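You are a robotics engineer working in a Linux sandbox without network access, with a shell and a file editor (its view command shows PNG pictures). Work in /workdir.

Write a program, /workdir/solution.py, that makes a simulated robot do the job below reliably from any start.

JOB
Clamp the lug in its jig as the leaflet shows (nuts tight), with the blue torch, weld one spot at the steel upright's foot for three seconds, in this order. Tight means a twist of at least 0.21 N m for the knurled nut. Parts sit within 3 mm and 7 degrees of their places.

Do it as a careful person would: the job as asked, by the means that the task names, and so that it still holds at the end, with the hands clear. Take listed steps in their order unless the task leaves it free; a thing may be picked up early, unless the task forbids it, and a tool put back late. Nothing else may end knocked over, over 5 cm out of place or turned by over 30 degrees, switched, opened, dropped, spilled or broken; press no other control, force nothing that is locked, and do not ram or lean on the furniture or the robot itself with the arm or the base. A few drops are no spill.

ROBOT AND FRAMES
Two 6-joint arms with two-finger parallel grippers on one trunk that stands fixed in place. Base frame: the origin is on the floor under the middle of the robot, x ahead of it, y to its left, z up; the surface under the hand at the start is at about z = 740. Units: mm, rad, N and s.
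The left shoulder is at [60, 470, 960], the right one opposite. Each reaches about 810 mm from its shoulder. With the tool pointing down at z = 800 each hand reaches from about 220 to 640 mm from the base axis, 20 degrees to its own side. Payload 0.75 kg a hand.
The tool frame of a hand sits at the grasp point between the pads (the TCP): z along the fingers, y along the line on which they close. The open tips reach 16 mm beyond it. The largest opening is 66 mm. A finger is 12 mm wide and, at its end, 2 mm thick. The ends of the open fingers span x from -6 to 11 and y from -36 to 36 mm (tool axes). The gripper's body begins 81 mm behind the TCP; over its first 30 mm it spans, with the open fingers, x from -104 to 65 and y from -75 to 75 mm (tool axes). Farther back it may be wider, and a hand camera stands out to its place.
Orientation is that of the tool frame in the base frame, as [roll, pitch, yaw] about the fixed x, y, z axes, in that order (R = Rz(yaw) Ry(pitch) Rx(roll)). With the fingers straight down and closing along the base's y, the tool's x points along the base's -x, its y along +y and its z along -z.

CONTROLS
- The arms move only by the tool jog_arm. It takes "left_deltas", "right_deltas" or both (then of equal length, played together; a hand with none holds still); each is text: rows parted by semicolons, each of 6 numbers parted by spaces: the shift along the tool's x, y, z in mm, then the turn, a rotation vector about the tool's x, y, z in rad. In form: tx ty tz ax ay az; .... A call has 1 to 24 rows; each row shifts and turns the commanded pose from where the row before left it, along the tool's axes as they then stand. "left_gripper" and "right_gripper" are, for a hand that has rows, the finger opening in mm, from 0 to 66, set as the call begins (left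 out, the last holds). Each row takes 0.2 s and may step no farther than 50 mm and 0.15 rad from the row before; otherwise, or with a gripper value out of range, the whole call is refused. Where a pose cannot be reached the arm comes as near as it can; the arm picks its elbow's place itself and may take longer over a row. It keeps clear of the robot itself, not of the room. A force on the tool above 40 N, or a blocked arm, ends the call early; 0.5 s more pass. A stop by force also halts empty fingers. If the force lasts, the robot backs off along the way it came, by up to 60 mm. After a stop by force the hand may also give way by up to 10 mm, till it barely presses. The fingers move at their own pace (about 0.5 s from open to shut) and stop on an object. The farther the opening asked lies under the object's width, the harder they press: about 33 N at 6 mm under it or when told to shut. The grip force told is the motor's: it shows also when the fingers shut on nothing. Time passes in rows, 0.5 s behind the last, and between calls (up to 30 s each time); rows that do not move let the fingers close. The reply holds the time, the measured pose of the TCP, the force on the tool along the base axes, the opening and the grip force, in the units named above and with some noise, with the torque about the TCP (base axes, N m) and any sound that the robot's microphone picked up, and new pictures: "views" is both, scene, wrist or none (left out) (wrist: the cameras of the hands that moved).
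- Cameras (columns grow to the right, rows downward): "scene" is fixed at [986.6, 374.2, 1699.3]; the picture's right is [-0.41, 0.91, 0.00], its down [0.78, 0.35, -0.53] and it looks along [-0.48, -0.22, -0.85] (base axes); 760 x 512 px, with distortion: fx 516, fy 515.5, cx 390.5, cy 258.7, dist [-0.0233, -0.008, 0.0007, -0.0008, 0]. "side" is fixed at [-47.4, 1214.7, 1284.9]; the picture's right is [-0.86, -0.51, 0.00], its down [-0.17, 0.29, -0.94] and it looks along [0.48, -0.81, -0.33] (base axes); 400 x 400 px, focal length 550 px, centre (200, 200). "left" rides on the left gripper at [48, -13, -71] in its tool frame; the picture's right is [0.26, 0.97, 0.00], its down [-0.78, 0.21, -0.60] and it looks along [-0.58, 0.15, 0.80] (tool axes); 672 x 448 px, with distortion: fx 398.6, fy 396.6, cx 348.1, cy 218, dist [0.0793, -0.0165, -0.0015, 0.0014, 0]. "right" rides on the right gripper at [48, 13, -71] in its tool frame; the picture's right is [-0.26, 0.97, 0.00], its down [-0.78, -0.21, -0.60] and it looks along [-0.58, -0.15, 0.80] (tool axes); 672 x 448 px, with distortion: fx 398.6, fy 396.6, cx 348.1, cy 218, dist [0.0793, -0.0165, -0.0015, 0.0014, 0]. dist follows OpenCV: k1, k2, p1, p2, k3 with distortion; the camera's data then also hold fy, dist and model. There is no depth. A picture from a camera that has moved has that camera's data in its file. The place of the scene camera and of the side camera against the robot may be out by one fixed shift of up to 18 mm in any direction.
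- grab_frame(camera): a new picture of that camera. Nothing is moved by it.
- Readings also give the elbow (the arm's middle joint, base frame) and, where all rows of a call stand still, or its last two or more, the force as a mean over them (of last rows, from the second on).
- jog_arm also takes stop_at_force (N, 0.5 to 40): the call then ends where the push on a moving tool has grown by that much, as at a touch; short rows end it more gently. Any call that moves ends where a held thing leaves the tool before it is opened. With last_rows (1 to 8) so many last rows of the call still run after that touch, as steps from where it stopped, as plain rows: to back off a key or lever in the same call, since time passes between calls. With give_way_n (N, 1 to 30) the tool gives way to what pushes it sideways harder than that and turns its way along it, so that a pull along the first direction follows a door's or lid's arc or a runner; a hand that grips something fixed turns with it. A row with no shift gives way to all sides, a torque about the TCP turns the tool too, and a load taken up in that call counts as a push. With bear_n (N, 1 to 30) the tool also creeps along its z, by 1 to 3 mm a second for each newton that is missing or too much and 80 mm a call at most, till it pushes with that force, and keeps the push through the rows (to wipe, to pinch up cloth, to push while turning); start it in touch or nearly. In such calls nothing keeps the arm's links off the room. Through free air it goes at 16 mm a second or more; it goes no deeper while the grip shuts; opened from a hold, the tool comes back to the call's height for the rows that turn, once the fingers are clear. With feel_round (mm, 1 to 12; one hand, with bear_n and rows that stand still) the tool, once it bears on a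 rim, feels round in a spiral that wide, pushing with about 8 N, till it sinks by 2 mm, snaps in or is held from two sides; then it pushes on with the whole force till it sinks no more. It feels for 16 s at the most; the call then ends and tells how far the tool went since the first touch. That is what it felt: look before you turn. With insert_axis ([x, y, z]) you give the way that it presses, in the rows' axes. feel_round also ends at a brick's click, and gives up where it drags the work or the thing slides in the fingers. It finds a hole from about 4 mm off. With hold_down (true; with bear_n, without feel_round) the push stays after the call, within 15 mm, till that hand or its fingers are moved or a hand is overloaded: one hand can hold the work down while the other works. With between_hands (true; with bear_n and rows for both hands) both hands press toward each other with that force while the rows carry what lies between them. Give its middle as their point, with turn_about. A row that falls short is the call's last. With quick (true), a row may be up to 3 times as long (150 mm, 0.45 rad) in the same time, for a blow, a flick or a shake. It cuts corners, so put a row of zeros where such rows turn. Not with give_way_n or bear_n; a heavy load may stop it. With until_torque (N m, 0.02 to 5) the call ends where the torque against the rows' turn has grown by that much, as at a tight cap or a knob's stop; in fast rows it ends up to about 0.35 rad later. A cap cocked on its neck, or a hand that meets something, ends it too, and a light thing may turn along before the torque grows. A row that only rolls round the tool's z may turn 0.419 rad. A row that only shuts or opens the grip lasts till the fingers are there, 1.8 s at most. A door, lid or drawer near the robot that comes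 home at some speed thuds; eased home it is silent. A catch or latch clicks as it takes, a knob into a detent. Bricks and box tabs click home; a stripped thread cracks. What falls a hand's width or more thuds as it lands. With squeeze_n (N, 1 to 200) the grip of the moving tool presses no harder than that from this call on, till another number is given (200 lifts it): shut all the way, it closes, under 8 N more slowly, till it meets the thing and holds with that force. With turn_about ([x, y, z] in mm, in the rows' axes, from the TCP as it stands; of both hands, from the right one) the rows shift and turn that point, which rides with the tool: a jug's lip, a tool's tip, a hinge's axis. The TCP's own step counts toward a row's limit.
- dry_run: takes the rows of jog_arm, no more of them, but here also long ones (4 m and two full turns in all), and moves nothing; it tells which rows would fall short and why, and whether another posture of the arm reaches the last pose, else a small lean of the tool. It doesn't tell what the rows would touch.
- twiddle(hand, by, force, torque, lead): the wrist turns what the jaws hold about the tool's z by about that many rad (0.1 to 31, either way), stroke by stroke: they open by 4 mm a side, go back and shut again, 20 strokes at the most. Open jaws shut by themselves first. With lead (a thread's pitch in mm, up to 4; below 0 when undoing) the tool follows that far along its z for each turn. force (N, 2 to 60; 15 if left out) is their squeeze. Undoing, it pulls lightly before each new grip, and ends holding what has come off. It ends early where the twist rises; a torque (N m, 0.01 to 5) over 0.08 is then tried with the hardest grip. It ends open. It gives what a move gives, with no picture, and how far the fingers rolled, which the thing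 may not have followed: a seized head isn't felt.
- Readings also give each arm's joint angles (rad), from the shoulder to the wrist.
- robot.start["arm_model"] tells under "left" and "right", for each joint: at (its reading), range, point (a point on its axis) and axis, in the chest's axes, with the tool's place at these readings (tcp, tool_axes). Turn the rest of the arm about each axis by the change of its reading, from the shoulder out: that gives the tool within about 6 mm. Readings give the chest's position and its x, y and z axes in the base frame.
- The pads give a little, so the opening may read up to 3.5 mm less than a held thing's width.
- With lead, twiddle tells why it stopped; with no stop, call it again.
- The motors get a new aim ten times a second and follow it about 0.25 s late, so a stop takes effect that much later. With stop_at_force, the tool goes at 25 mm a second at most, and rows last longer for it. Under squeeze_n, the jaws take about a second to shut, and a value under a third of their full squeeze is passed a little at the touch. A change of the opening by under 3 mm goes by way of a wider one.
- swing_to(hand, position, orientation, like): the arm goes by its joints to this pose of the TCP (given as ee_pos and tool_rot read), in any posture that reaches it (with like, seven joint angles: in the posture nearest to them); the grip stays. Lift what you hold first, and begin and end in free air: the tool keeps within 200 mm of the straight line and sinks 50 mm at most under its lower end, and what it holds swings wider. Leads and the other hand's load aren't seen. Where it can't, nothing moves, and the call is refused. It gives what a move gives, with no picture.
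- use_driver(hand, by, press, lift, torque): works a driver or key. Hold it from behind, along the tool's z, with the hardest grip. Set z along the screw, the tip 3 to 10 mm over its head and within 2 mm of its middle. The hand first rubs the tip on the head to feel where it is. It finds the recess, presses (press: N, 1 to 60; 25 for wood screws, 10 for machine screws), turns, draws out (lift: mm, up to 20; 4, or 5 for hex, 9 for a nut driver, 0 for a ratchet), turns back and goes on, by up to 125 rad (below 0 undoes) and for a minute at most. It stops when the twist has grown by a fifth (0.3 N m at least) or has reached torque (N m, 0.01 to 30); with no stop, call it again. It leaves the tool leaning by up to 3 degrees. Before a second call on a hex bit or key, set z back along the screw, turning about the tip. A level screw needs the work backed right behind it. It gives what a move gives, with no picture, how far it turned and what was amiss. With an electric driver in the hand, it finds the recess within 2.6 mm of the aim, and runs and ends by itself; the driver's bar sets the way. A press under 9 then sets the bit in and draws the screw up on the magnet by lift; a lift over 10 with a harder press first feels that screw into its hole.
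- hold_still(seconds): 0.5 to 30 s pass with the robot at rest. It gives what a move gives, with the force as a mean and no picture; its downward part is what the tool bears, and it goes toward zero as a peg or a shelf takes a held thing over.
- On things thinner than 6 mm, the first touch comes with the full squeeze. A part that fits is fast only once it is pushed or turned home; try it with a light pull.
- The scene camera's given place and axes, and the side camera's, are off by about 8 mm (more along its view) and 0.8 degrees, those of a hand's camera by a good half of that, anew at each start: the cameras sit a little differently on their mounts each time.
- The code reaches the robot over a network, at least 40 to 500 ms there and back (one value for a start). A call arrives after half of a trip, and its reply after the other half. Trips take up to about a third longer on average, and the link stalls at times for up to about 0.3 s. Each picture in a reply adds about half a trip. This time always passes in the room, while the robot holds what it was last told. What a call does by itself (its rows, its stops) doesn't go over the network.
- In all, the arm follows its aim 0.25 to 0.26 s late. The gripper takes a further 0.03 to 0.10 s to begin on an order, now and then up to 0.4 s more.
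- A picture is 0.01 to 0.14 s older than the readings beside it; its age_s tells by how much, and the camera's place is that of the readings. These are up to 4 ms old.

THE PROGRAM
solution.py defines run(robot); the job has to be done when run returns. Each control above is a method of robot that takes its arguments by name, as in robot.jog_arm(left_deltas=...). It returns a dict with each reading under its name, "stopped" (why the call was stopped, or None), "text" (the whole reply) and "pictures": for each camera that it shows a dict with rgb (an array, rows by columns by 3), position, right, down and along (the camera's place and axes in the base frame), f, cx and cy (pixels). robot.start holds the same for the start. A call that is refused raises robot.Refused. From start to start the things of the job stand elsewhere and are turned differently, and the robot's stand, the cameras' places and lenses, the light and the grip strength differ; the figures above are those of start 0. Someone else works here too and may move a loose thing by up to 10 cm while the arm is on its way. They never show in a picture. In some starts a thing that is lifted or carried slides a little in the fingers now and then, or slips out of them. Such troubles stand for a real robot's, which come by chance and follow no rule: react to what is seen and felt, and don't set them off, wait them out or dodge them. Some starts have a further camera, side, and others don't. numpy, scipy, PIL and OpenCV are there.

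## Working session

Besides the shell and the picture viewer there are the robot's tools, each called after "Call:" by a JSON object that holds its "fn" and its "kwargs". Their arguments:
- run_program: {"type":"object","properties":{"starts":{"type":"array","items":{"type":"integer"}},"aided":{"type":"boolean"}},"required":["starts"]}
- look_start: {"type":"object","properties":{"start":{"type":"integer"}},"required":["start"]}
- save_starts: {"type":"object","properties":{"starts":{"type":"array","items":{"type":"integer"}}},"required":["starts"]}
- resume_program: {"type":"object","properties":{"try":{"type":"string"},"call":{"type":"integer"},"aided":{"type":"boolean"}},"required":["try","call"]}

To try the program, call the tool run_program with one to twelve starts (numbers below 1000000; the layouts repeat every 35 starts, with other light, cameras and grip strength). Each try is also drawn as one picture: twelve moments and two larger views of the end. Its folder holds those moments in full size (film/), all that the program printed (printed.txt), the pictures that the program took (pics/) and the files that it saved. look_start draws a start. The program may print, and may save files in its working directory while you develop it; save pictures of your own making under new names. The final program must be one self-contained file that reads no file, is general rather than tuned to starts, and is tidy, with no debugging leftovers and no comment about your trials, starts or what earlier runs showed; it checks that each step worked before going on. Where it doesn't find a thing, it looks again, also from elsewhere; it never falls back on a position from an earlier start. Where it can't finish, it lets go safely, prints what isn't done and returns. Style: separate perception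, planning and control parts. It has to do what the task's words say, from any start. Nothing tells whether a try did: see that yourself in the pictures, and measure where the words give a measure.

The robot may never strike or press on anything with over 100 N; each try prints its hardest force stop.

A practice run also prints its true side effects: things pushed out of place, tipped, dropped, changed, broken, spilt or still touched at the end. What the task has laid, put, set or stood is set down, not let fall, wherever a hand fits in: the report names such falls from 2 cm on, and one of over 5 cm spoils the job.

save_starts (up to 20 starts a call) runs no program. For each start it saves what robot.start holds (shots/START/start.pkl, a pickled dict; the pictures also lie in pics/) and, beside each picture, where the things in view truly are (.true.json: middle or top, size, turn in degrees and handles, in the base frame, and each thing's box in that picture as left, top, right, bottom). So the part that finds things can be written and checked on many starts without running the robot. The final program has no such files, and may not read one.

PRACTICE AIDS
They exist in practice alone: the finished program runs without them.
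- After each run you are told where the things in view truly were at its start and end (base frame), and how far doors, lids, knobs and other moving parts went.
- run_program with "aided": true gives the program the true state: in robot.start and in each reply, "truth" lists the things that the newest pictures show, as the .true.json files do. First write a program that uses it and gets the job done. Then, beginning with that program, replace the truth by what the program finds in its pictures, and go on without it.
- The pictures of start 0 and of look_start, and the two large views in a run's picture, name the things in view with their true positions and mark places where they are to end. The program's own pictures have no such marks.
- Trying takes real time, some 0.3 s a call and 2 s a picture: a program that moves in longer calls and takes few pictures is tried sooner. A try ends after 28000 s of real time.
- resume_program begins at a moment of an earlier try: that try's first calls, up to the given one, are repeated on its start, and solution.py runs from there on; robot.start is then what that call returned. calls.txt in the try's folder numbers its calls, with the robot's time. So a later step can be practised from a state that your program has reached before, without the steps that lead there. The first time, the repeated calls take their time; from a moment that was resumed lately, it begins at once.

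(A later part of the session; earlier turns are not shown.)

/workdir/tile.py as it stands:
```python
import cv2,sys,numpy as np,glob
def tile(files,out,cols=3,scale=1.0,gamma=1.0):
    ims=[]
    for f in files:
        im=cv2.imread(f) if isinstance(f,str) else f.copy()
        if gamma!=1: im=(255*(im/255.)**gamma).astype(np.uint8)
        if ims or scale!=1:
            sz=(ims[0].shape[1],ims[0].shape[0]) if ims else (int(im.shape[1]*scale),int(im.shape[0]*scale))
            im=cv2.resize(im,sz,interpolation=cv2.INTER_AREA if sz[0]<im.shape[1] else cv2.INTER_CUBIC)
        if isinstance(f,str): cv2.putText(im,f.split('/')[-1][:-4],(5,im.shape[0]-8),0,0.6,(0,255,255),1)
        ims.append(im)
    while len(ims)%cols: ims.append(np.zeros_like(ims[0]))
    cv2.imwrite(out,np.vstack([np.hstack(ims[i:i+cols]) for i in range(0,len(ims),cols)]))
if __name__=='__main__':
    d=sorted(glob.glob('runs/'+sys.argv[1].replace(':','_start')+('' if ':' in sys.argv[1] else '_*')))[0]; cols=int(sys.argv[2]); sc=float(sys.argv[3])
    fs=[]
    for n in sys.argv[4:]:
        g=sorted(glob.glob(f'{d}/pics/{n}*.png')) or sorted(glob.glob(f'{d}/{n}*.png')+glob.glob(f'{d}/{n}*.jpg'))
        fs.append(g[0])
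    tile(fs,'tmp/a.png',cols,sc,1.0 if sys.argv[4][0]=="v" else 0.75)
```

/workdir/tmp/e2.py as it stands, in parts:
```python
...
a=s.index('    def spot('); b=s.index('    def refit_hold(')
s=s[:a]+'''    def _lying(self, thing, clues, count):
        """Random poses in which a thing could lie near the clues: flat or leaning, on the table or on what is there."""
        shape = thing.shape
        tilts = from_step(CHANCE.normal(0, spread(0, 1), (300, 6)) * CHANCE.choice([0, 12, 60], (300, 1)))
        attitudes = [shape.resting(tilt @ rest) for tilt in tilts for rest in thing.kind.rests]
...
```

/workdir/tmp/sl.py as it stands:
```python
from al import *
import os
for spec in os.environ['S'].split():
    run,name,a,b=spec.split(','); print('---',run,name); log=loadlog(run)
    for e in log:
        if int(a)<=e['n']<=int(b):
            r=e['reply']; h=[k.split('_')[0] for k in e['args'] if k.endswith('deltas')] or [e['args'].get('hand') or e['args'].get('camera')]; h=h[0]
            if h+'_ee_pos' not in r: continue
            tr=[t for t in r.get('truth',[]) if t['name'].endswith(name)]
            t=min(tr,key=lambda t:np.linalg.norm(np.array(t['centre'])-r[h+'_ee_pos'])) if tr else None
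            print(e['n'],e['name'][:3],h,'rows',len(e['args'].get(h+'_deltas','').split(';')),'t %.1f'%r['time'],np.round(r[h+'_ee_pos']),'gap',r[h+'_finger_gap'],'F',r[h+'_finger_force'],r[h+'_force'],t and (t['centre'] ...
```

```bash
cd /workdir; H=80 ./rc runs/038* | tail -n +30; grep PATCHES runs/038*/printed.txt | cut -c1-600; S="038:1085,upright,419,434" python3 - < tmp/sl.py; ls runs/038*/pics/*scene.png runs/037_start1085/pics/*scene.png; python3 - <<'E'
from tile import tile
import glob
tile([sorted(glob.glob('runs/037_start1085/pics/*scene.png'))[-2],sorted(glob.glob('runs/038*/v*change.png'))[0]],'tmp/a.png',2,1,0.7)
E
```

```text
413 choose upright [189.7 357.4 0.5 63.9 -76.5 -77.03] [0.8 216, 0.8 193, 0.7 206] TRUE [164. 362. 3.] 80.0 90
415 MOVE upright left final 8.2 pinch 5 askew 0 head -10 lean 28 camz -0.5 -> head -90 lean 62 camz 0.9
427 gripped 0.0 [ 0.4 -0.0 -0.7 0.0 0.3 -0.04]
427 TROUBLE the fingers missed the upright
434 PATCHES [163.2 362.6 1.73] [(1, [163.0, 363.0, 2.0]), (11725, [-144.0, 364.0, 15.0]), (234, [-242.0, 192.0, 15.0])] TRUE [196. 344. 3.] 72.0 90
441 choose upright [220.4 334.4 0.7 59.3 -82.7 -82.84] [0.6 181, 0.8 188, 0.8 158] TRUE [196. 344. 3.] 72.0 90
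441 MOVE upright left final 7.8 pinch 5 askew 0 head -19 lean 28 camz -0.5 -> head -90 lean 62 camz 0.9
451 gripped 0.0 [-0.2 -0.1 -0.1 -0.1 -0.2 -0.09]
451 TROUBLE the fingers missed the upright
458 PATCHES [194.3 344.3 2.23] [(1, [194.0, 344.0, 2.0]), (10860, [-143.0, 359.0, 15.0]), (30, [-249.0, 298.0, 15.0]), (147, [-245.0, 187.0, 15.0])] TRUE [215. 336. 3.] 5
466 choose upright [237.6 321.6 0.5 -81.3 -45.9 45.4 ] [0.6 190, 0.8 231, 0.8 170] TRUE [215. 336. 3.] 59.0 90
466 MOVE upright left final 8.2 pinch 5 askew 0 head -31 lean 28 camz 0.5 -> head -90 lean 62 camz -0.9
478 gripped 0.0 [-1.1 0.3 0.2 -0.1 -0.2 0.1 ]
478 TROUBLE the fingers missed the upright
485 PATCHES [212.7 336.7 0.94] [(1, [213.0, 337.0, 1.0]), (11421, [-187.0, 368.0, 15.0])] TRUE [243. 312. 3.] 65.0 90
493 choose upright [267.3 300.9 0.7 55.6 -87.4 -87.54] [0.6 156, 0.8 176, 0.8 172] TRUE [243. 312. 3.] 65.0 90
493 MOVE upright left final 8.2 pinch 5 askew 0 head -25 lean 28 camz 0.5 -> head -90 lean 62 camz -0.9
509 gripped 0.0 [-1.2 -0.1 0.6 0. -0.2 0.09]
509 TROUBLE the fingers missed the upright
516 PATCHES [241.2 313.2 0.91] [(1, [241.0, 313.0, 1.0]), (10308, [-196.0, 389.0, 15.0])] TRUE [267. 305. 3.] 69.0 90
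524 choose upright [291.8 296.5 1.2 58.8 -84.3 -84.24] [0.7 166, 0.8 168, 0.8 162] TRUE [267. 305. 3.] 69.0 90
524 MOVE upright left final 8.8 pinch 5 askew 0 head -20 lean 35 camz 0.6 -> head -90 lean 55 camz -0.8
541 gripped 0.0 [-1.3 -0.0 0.6 -0.0 -0.2 0.12]
541 TROUBLE the fingers missed the upright
GAVE UP [5] the fingers missed the upright
548 MOVE gusset left final 2.9 pinch 0 askew 0 head 148 lean 20 camz 0.3 -> head -90 lean 20 camz 0.3
562 gripped 4.9 [ 0.3 -0.3 0.6 0.1 0.1 0.09]
596 SET gusset True 0.8 147 [ 0.1 0.9 -0.5 0.1 -0.0 0.58]
ALL DONE
129 PATCHES [101.38 213. 127.63] [(29, [40.0, 278.0, 15.0]), (17, [51.0, 356.0, 15.0]), (38, [32.0, 373.0, 15.0]), (49, [91.0, 451.0, 15.0]), (20927, [-152.0, 335.0, 15.0])] TRUE [164. 362.   3.] 80.0 90
434 PATCHES [163.23 362.69 1.73] [(1, [163.0, 363.0, 2.0]), (11725, [-144.0, 364.0, 15.0]), (234, [-242.0, 192.0, 15.0])] TRUE [196. 344.   3.] 72.0 90
458 PATCHES [194.34 344.3 2.23] [(1, [194.0, 344.0, 2.0]), (10860, [-143.0, 359.0, 15.0]), (30, [-249.0, 298.0, 15.0]), (147, [-245.0, 187.0, 15.0])] TRUE [215. 336.   3.] 59.0 90
485 PATCHES [212.77 336.71 0.94] [(1, [213.0, 337.0, 1.0]), (11421, [-187.0, 368.0, 15.0])] TRUE [243. 312.   3.] 65.0 90
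516 PATCHES [241.25 313.21 0.91] [(1, [241.0, 313.0, 1.0]), (10308, [-196.0, 389.0, 15.0])] TRUE [267. 305.   3.] 69.0 90
--- 038:1085 upright
419 jog left rows 7 t 1178.2 [632. 391. 793.] gap 66.1 F 0.0 [-6.1, 0.5, 2.0] ([659.0, 382.0, 743.0], 80.0, 90) 
421 jog left rows 5 t 1180.5 [638. 390. 782.] gap 66.1 F 0.0 [-5.8, 1.1, 1.8] ([659.0, 382.0, 743.0], 80.0, 90) 
422 jog left rows 8 t 1182.7 [639. 390. 776.] gap 66.1 F 0.0 [-5.5, 0.9, 1.8] ([659.0, 382.0, 743.0], 80.0, 90) 
423 jog left rows 6 t 1184.6 [646. 388. 765.] gap 66.1 F 0.1 [-6.0, -0.1, 2.3] ([659.0, 382.0, 743.0], 80.0, 90) 
424 jog left rows 5 t 1186.2 [647. 387. 762.] gap 66.1 F 0.0 [-5.5, 0.3, 2.5] ([659.0, 382.0, 743.0], 80.0, 90) 
425 jog left rows 3 t 1187.5 [647. 387. 762.] gap 66.1 F 0.1 [-6.0, 0.5, 1.6] ([659.0, 382.0, 743.0], 80.0, 90) 
426 jog left rows 3 t 1188.7 [648. 388. 762.] gap 65.9 F 0.0 [1.5, 1.2, 7.3] ([659.0, 382.0, 743.0], 80.0, 90) 
427 jog left rows 2 t 1190.1 [645. 377. 762.] gap 0.0 F 24.2 [-2.0, -2.0, 4.0] ([691.0, 364.0, 743.0], 72.0, 90) 
428 swi left rows 1 t 1191.0 [645. 377. 762.] gap 0.0 F 23.6 [-4.0, 0.8, 0.9] ([691.0, 364.0, 743.0], 72.0, 90) 
429 jog left rows 2 t 1192.2 [646. 377. 762.] gap 14.0 F 0.0 [-2.1, 0.6, 0.0] ([691.0, 364.0, 743.0], 72.0, 90) 
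430 jog left rows 9 t 1194.7 [630. 379. 791.] gap 14.0 F 0.1 [5.8, -1.1, -3.0] ([691.0, 364.0, 743.0], 72.0, 90) 
431 jog left rows 1 t 1195.9 [629. 379. 791.] gap 66.1 F 0.1 [5.7, -1.4, -1.5] ([691.0, 364.0, 743.0], 72.0, 90) 
432 jog left rows 16 t 1199.8 [311. 471. 973.] gap 66.1 F 0.1 [3.4, -0.4, -1.0] ([691.0, 364.0, 743.0], 72.0, 90) 
433 swi right rows 1 t 1200.6 [ 308. -470.  974.] gap 66.1 F 0.1 [-3.9, -0.9, -1.3] ([691.0, 364.0, 743.0], 72.0, 90) 
runs/037_start1085/pics/000_scene.png
runs/037_start1085/pics/062_scene.png
runs/037_start1085/pics/135_scene.png
runs/038_start1085/pics/157_scene.png
runs/038_start1085/pics/470_scene.png
runs/038_start1085/pics/489_scene.png
runs/038_start1085/pics/513_scene.png
runs/038_start1085/pics/540_scene.png
runs/038_start1085/pics/571_scene.png
runs/038_start1085/pics/603_scene.png
```

View /workdir/tmp/a.png

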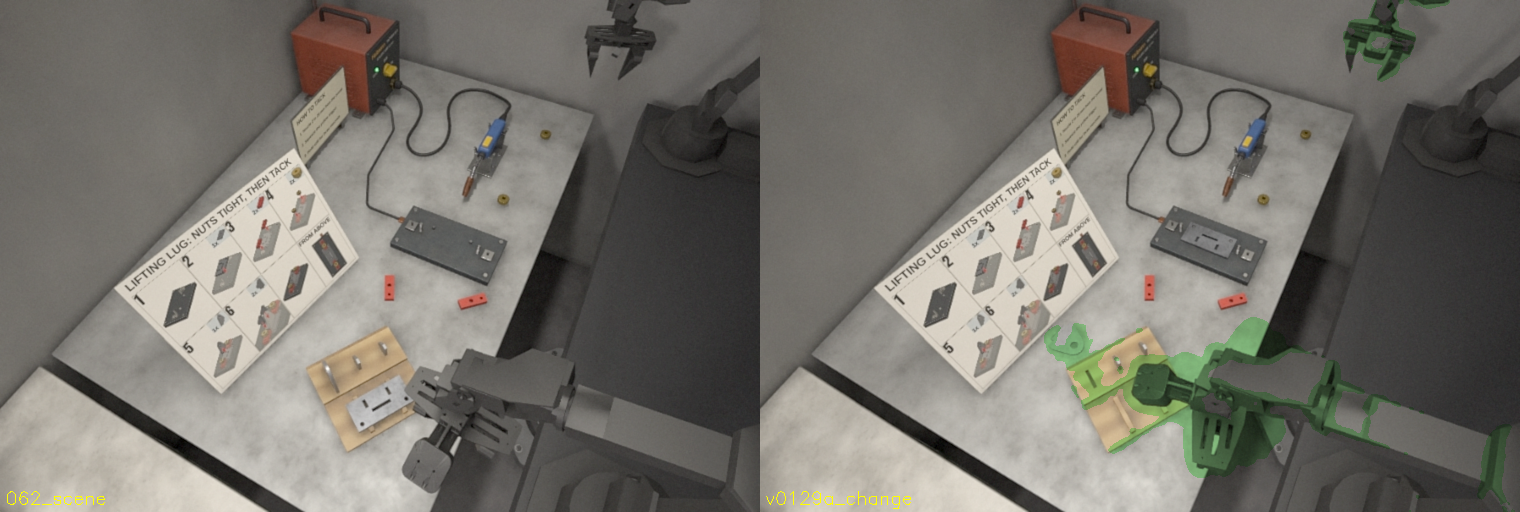

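```bash
cd /workdir; cat > tmp/ch.py <<'E'
from al import *
fs=['runs/037_start1085/pics/135_scene.png']+sorted(glob.glob('runs/038_start1085/pics/*scene.png'))
def tones(f): return cv2.GaussianBlur(np.sqrt(cv2.imread(f).astype(np.float32) + 25.0) * 22.0, (0, 0), 0.7)
def grad(t): return np.sqrt(sum(cv2.Sobel(t,cv2.CV_32F,k,1-k,scale=0.125)**2 for k in (0,1)).mean(2))
out=[]
for i,j in ((0,1),(0,3),(6,7)):
    a,b=tones(fs[i]),tones(fs[j]); K=np.ones((3,3),np.uint8)
    e1=np.maximum(b-cv2.dilate(a,K),cv2.erode(a,K)-b).clip(0,8).mean(2); e1=cv2.GaussianBlur(e1,(0,0),4)
    e2=(grad(b)-cv2.dilate(grad(a),K)).clip(0,3); e2=cv2.GaussianBlur(e2,(0,0),4)
    print(np.median(e1),np.median(e2))
    out+=[cv2.imread(fs[j])[170:500,220:600]]+[cv2.applyColorMap(np.uint8((e*s).clip(0,255)),cv2.COLORMAP_JET)[170:500,220:600] for e,s in((e1,64),(e2,250))]
tile(out,'tmp/a.png',3,1)
E
python3 - < tmp/ch.py
```

```text
0.17833397 0.028772533
0.30048716 0.03608853
0.23310322 0.03213165
```

View /workdir/tmp/a.png

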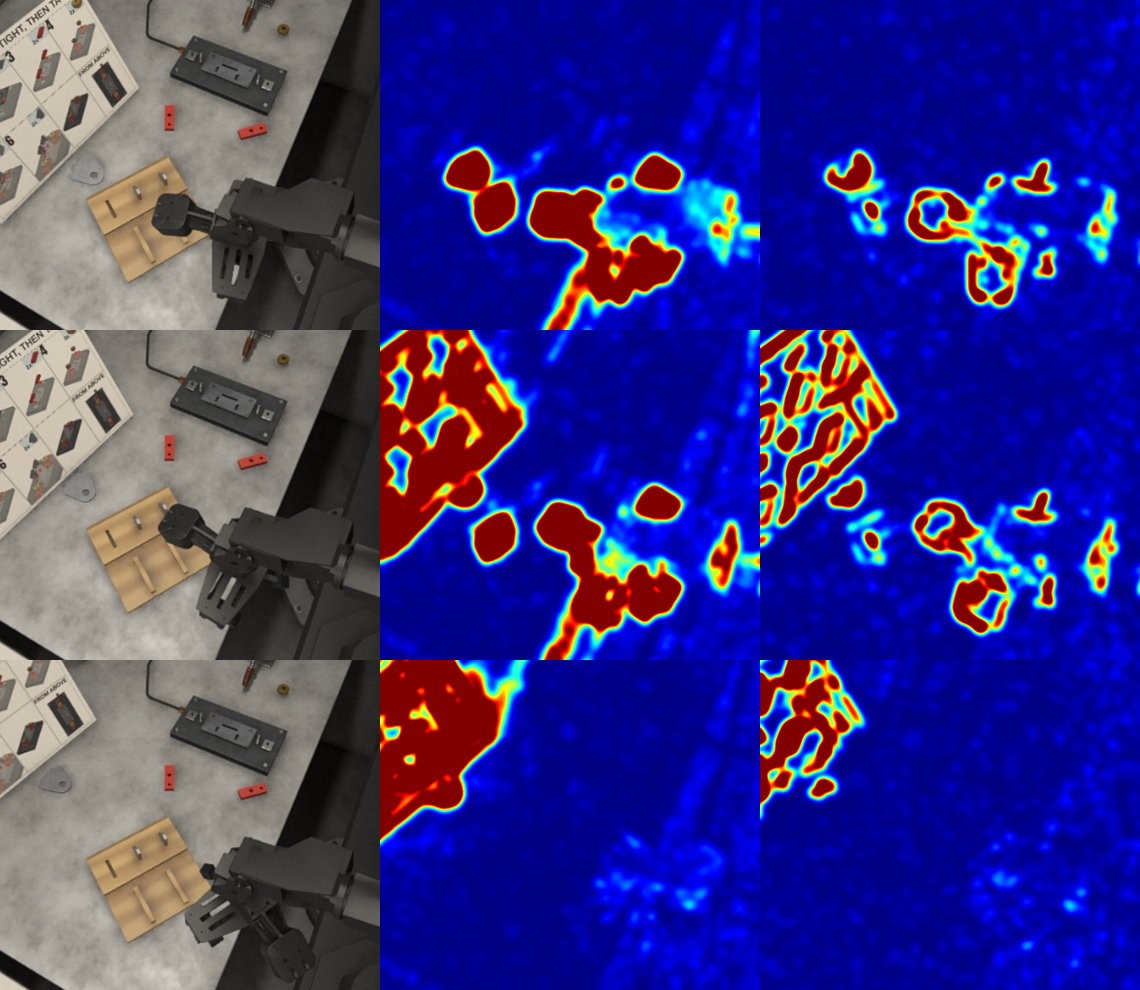

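```bash
cd /workdir; ls; wc -l src/*; diff -rq src src_bak_036; cat tmp/ch.py
```

```text
al.py
ba.py
build.py
dbg
dev.py
dg
exp
old
pics
pr
rc
runs
shots
shp.py
solution.py
src
src_bak_028
src_bak_035
src_bak_036
start0
sub.py
tile.py
tmp
viz.py
   184 src/a_geom.py
   159 src/b_shapes.py
   319 src/c_fit.py
    68 src/d_hand.py
   150 src/e_model.py
   299 src/f_bench.py
   426 src/g_plan.py
   180 src/h_arm.py
   495 src/j_job.py
    17 src/z_run.py
  2297 total
Files src/b_shapes.py and src_bak_036/b_shapes.py differ
Files src/f_bench.py and src_bak_036/f_bench.py differ
Files src/g_plan.py and src_bak_036/g_plan.py differ
Files src/j_job.py and src_bak_036/j_job.py differ
from al import *
fs=['runs/037_start1085/pics/135_scene.png']+sorted(glob.glob('runs/038_start1085/pics/*scene.png'))
def tones(f): return cv2.GaussianBlur(np.sqrt(cv2.imread(f).astype(np.float32) + 25.0) * 22.0, (0, 0), 0.7)
def grad(t): return np.sqrt(sum(cv2.Sobel(t,cv2.CV_32F,k,1-k,scale=0.125)**2 for k in (0,1)).mean(2))
out=[]
for i,j in ((0,1),(0,3),(6,7)):
    a,b=tones(fs[i]),tones(fs[j]); K=np.ones((3,3),np.uint8)
    e1=np.maximum(b-cv2.dilate(a,K),cv2.erode(a,K)-b).clip(0,8).mean(2); e1=cv2.GaussianBlur(e1,(0,0),4)
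    e2=(grad(b)-cv2.dilate(grad(a),K)).clip(0,3); e2=cv2.GaussianBlur(e2,(0,0),4)
    print(np.median(e1),np.median(e2))
    out+=[cv2.imread(fs[j])[170:500,220:600]]+[cv2.applyColorMap(np.uint8((e*s).clip(0,255)),cv2.COLORMAP_JET)[170:500,220:600] for e,s in((e1,64),(e2,250))]
tile(out,'tmp/a.png',3,1)
```

```bash
cd /workdir; cat src/b_shapes.py
```

```text
# ======================================================================================
# The things of the job. Each frame has z up and its origin on the face that the thing rests on.
# ======================================================================================

JIG_TOP = 20.0
PLATE_TOP = JIG_TOP + 8.0
STUD_X, STUD_TOP = 73.7, JIG_TOP + 27.5
NOZZLE = shift(84) @ ry(135) @ shift(z=71.5)  # the nozzle's mouth on the torch, with z pointing out of it
CRADLE = shift(z=76)  # the torch in its stand


def block(x, y, length, width, z0, z1, **trust):
    return Prism(rectangle(x, y, length, width), z0, z1, **trust)


def peg(x, y, diameter, flat, z0, z1):
    """A pin whose chamfer leaves a flat top."""
    return [Prism(circle(x, y, diameter), z0, z1 - 0.8, top=0, foot=0.3, sides=0.6),
            Prism(circle(x, y, flat), z1 - 0.8, z1, foot=0, sides=0)]


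def jig_shape():
    prisms = [block(0, 0, 249.6, 129.6, 0, JIG_TOP - 0.9, foot=0.4)]
    for end in (-1, 1):
        prisms += peg(48 * end, -19, 7.6, 6.2, JIG_TOP, JIG_TOP + 7)
        prisms += peg(STUD_X * end, 0, 7.7, 6.4, JIG_TOP, STUD_TOP)
        prisms += peg(98 * end, 0, 5.9, 4.8, PLATE_TOP, JIG_TOP + 18.7)
        prisms += [block(98 * end, 0, 23.0, 25.2, JIG_TOP, PLATE_TOP - 0.2, foot=0.4)]
        prisms += [Prism(circle(112.3 * end, y, 10.2), JIG_TOP, JIG_TOP + 3.6, top=0.5, foot=0, sides=0)
                   for y in (-52.4, 52.4)]
    return Shape(*prisms)


def board_shape():
    return Shape(block(0, 0, 190, 190, 0, 7.7), block(0, 45, 190, 80, 7.7, 16.2),
                 *[block(x, -50, 8, 70, 7.7, 20, top=0.5, foot=0.3) for x in (-35, 35)],
                 *[block(x, 45, 6, length, 16.2, 16.3, top=1e-6, foot=0, sides=0)
                   for x, length in ((-60, 40), (0, 16), (60, 16))])


def plate_shape():
    holes = [circle(x, -19, 8.6) for x in (-48, 48)] + [rectangle(x, 12, 6.6, 16.6) for x in (-25, 25)]
    return Shape(Prism(rectangle(0, 0, 120, 58), 0, 8, holes + [rectangle(0, -6, 40.6, 6.6)], foot=0.5))


def gusset_shape():
    outline = [(-15, 0), (-8, 0), (-8, -7.4), (8, -7.4), (8, 0), (15, 0), (15, 9.8), (-5, 36.2), (-15, 36.2)]
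    return Shape(Prism(outline, -3, 3, place=rz(90) @ rx(90)))


def upright_shape():
    arc = np.radians(np.linspace(21, 159, 13))
    side = np.array([(20, -7.4), (20, 0), (35, 0), (35, 11.8)])
    outline = np.vstack([side, 21.8 * np.c_[np.cos(arc), np.sin(arc)] + [0, 42.4], side[::-1] * [-1, 1]])
    return Shape(Prism(outline, -3, 3, [circle(0, 43.2, 16.3)], rx(90)))


def torch_shape():
    """The torch's origin lies on the handle's axis under the trigger, and x points to the nozzle."""
    def rounded(size, radius):
        return np.vstack([circle(x, y, 2 * radius, phase=180 + 90 * k)[:7]
                          for k, (x, y) in enumerate(rectangle(0, 0, size - 2 * radius, size - 2 * radius))])
    return Shape(Prism(rounded(32, 8.6), -107, 15, place=ry(90), top=0, foot=0),
                 Prism(rounded(24, 4), -112, 20, place=ry(90), top=0.3, foot=0.3, sides=0),
                 block(0, 0, 35.3, 15.6, 16, 22.4, sides=0),
                 Prism(circle(0, 0, 18), -141, -113, place=ry(90), top=0, foot=0, sides=0),
                 Prism(circle(0, 0, 21.8), 21, 37.6, place=ry(90), foot=0),
                 Prism(circle(0, 0, 11.8), 37.6, 80, place=ry(90), top=0),
                 Prism(circle(0, 0, 17.9), -44, -14, place=NOZZLE, top=0),
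                 Prism(circle(0, 0, 13.9), -3, 0, place=NOZZLE, foot=0))


def stand_shape():
    side = np.array([(22, 4.7), (22, 62), (28.4, 76.4), (24.2, 76.4), (17.5, 62), (17.5, 60)])
    fork = np.vstack([side, side[::-1] * [-1, 1]])
    return Shape(block(-41.5, 0, 137.6, 68.6, 0, 4.7, foot=0.5),
                 *[Prism(fork, x - 4, x + 4, place=rz(90) @ rx(90), top=0.5, foot=0.5) for x in (-92.2, 10.8)])


def hose_shape():
    """The room that the hose takes where it hangs from the torch in its stand to the table; it isn't looked for."""
    path = np.array([(83, 0, 76), (26, -2, 66), (-32, -18, 40), (-72, -52, 16), (-84, -88, 8)])
    return Shape(*[Prism(rectangle(0, 0, 28, 18), -4, np.linalg.norm(way) + 4, top=0, foot=0, sides=1e-6,
                         place=pose(start) @ rz(bearing(way)) @ ry(np.degrees(np.arccos(unit(way)[2]))))
                   for start, way in zip(path, np.diff(path, axis=0))])


@dataclass(eq=False)
class Pinch:
    """A way to hold a thing: the fingertips meet along the y axis of a frame, and come from its upper half."""
    frame: np.ndarray
    width: float
    cost: float = 0.0
    spare: float = 14.0  # how much wider the fingers come
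    lean: float = 90.0  # how far they may lean about that axis


@dataclass(eq=False)
class Kind:
    name: str
    shape: Shape
    tint: tuple = None  # the logarithms of red over green and of green over blue
    pinches: tuple = ()
    rests: tuple = (shift(),)  # the attitudes in which it stays on a table, the upright one first
    twins: tuple = (shift(),)  # turns that leave it the same
    entry: float = 0.0  # how high above its seat it meets its pins or its slot
    caught: float = 0.0  # from what height on these guide it
    depth: float = 0.0  # to what height it sinks by itself
    aside: float = 0.0  # how far along y it keeps off its neighbours on the way down


JIG = Kind("jig", jig_shape())
STAND = Kind("stand", stand_shape())
HOSE = Kind("hose", hose_shape())
BOARD = Kind("board", board_shape(), tint=(0.18, 0.29))
PLATE = Kind("plate", plate_shape(), entry=7, caught=6.7, twins=(shift(), shift(z=8) @ ry(180)),
             pinches=[Pinch(shift(x, 0, 6.5), 58, abs(x) / 30) for x in (0, -25, 25)])
CLAMP = Kind("clamp", Shape(Prism(rectangle(0, 0, 62, 22), 0, 12, [circle(-4, 0, 9), circle(20, 0, 7)])),
             tint=(0.8, 0.1), entry=19.5, caught=11.3, twins=(shift(), shift(z=12) @ rx(180)),
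             rests=(shift(), rx(90), ry(90), ry(-90)),
             pinches=[Pinch(shift(x, 0, z), 22, abs(x) / 150) for x, z in ((0, 7), (-12, 9), (-23, 9), (20, 9))]
             + [Pinch(shift(z=7) @ rz(90), 62, 2), Pinch(shift(z=6) @ rx(90), 12)])
NUT = Kind("nut", Shape(Prism(circle(0, 0, 29.0), 6, 18, [circle(0, 0, 9.2)]),
                        Prism(circle(0, 0, 16.4), 0, 6, [circle(0, 0, 9.2)], top=0)),
           tint=(0.16, 0.66), entry=8, caught=7, depth=6, twins=rz(np.arange(0, 360, 15)),
           rests=(shift(), ry(90), ry(180), ry(44)),
           pinches=[Pinch(shift(z=10.5) @ rx(side), 29.5) for side in (0, 180)])
UPRIGHT = Kind("upright", upright_shape(), entry=7.3, caught=4, aside=-4,
               twins=(shift(), rz(180)), rests=(shift(), rx(90), ry(111)),
               pinches=[Pinch(shift(z=56), 6), Pinch(shift(z=6) @ ry(180), 6, 2, lean=62)]
               + [Pinch(shift(15 * side, 0, 28) @ ry(69 * side), 6, 2, lean=45) for side in (-1, 1)]
               # lying flat, it is taken by its flanks, or with one finger in its eye
               + [Pinch(shift(0, y, 38) @ rx(-90) @ rz(90), 54, 3 + y / 30, lean=62) for y in (0.6, 3)]
               + [Pinch(shift(0, y, z) @ rx(-90), width, 6 + y / 30, spare=10, lean=62)
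                  for y in (0.6, 3) for z, width in ((14.2, 43.2), (57.1, 15.3))])
GUSSET = Kind("gusset", gusset_shape(), entry=7.3, caught=4, aside=9,
              rests=(shift(), ry(90), ry(-90), rx(90), rx(-127)),
              pinches=[Pinch(shift(0, -3, 16) @ rz(90), 6), Pinch(shift(0, -2, 6) @ rz(90) @ ry(180), 6, 2)]
              + [Pinch(shift(x, 0, 5), 30, 4 + abs(x) / 30) for x in (-3.6, -0.9, 0.9, 3.6)]
              + [Pinch(shift(3.3 * side, y, z) @ ry(90 * side) @ rz(angle), width, 5, lean=62)
                 for side in (-1, 1) for y, z, angle, width in ((0, 5, 0, 30), (-6.5, 14.4, 90, 43.6))])
TORCH = Kind("torch", torch_shape(), tint=(-0.32, -0.46), entry=17, rests=(ry(-9), rx(90), rx(-90)),
             pinches=[Pinch(shift(-45, 0, -5), 32)])

# What stands together at the start. The first of each set is found by its colour, which lies around the set's origin.
SETS = {BOARD: [(BOARD, shift()), (PLATE, shift(0, -50, 20)), (UPRIGHT, shift(-60, 45, 16.6) @ rz(90)),
                (GUSSET, shift(0, 45.5, 16.6)), (GUSSET, shift(60, 45.5, 16.6))],
        TORCH: [(TORCH, shift(45) @ CRADLE), (STAND, shift(45)), (HOSE, shift(-180))],
        CLAMP: [(CLAMP, shift())],
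        NUT: [(NUT, shift())]}

# The leaflet: each part and its seat on the jig, in order.
LEAFLET = [(PLATE, shift(z=JIG_TOP)),
           (CLAMP, shift(STUD_X + 4, 0, PLATE_TOP)), (CLAMP, rz(180) @ shift(STUD_X + 4, 0, PLATE_TOP)),
           (NUT, shift(STUD_X, 0, PLATE_TOP + 12)), (NUT, shift(-STUD_X, 0, PLATE_TOP + 12)),
           (UPRIGHT, shift(0, -6, PLATE_TOP)),
           (GUSSET, shift(25, 12.3, PLATE_TOP)), (GUSSET, shift(-25, 12.3, PLATE_TOP))]
CORNER = np.array([0.0, -9.0, PLATE_TOP])  # the upright's foot, on the side without gussets
```

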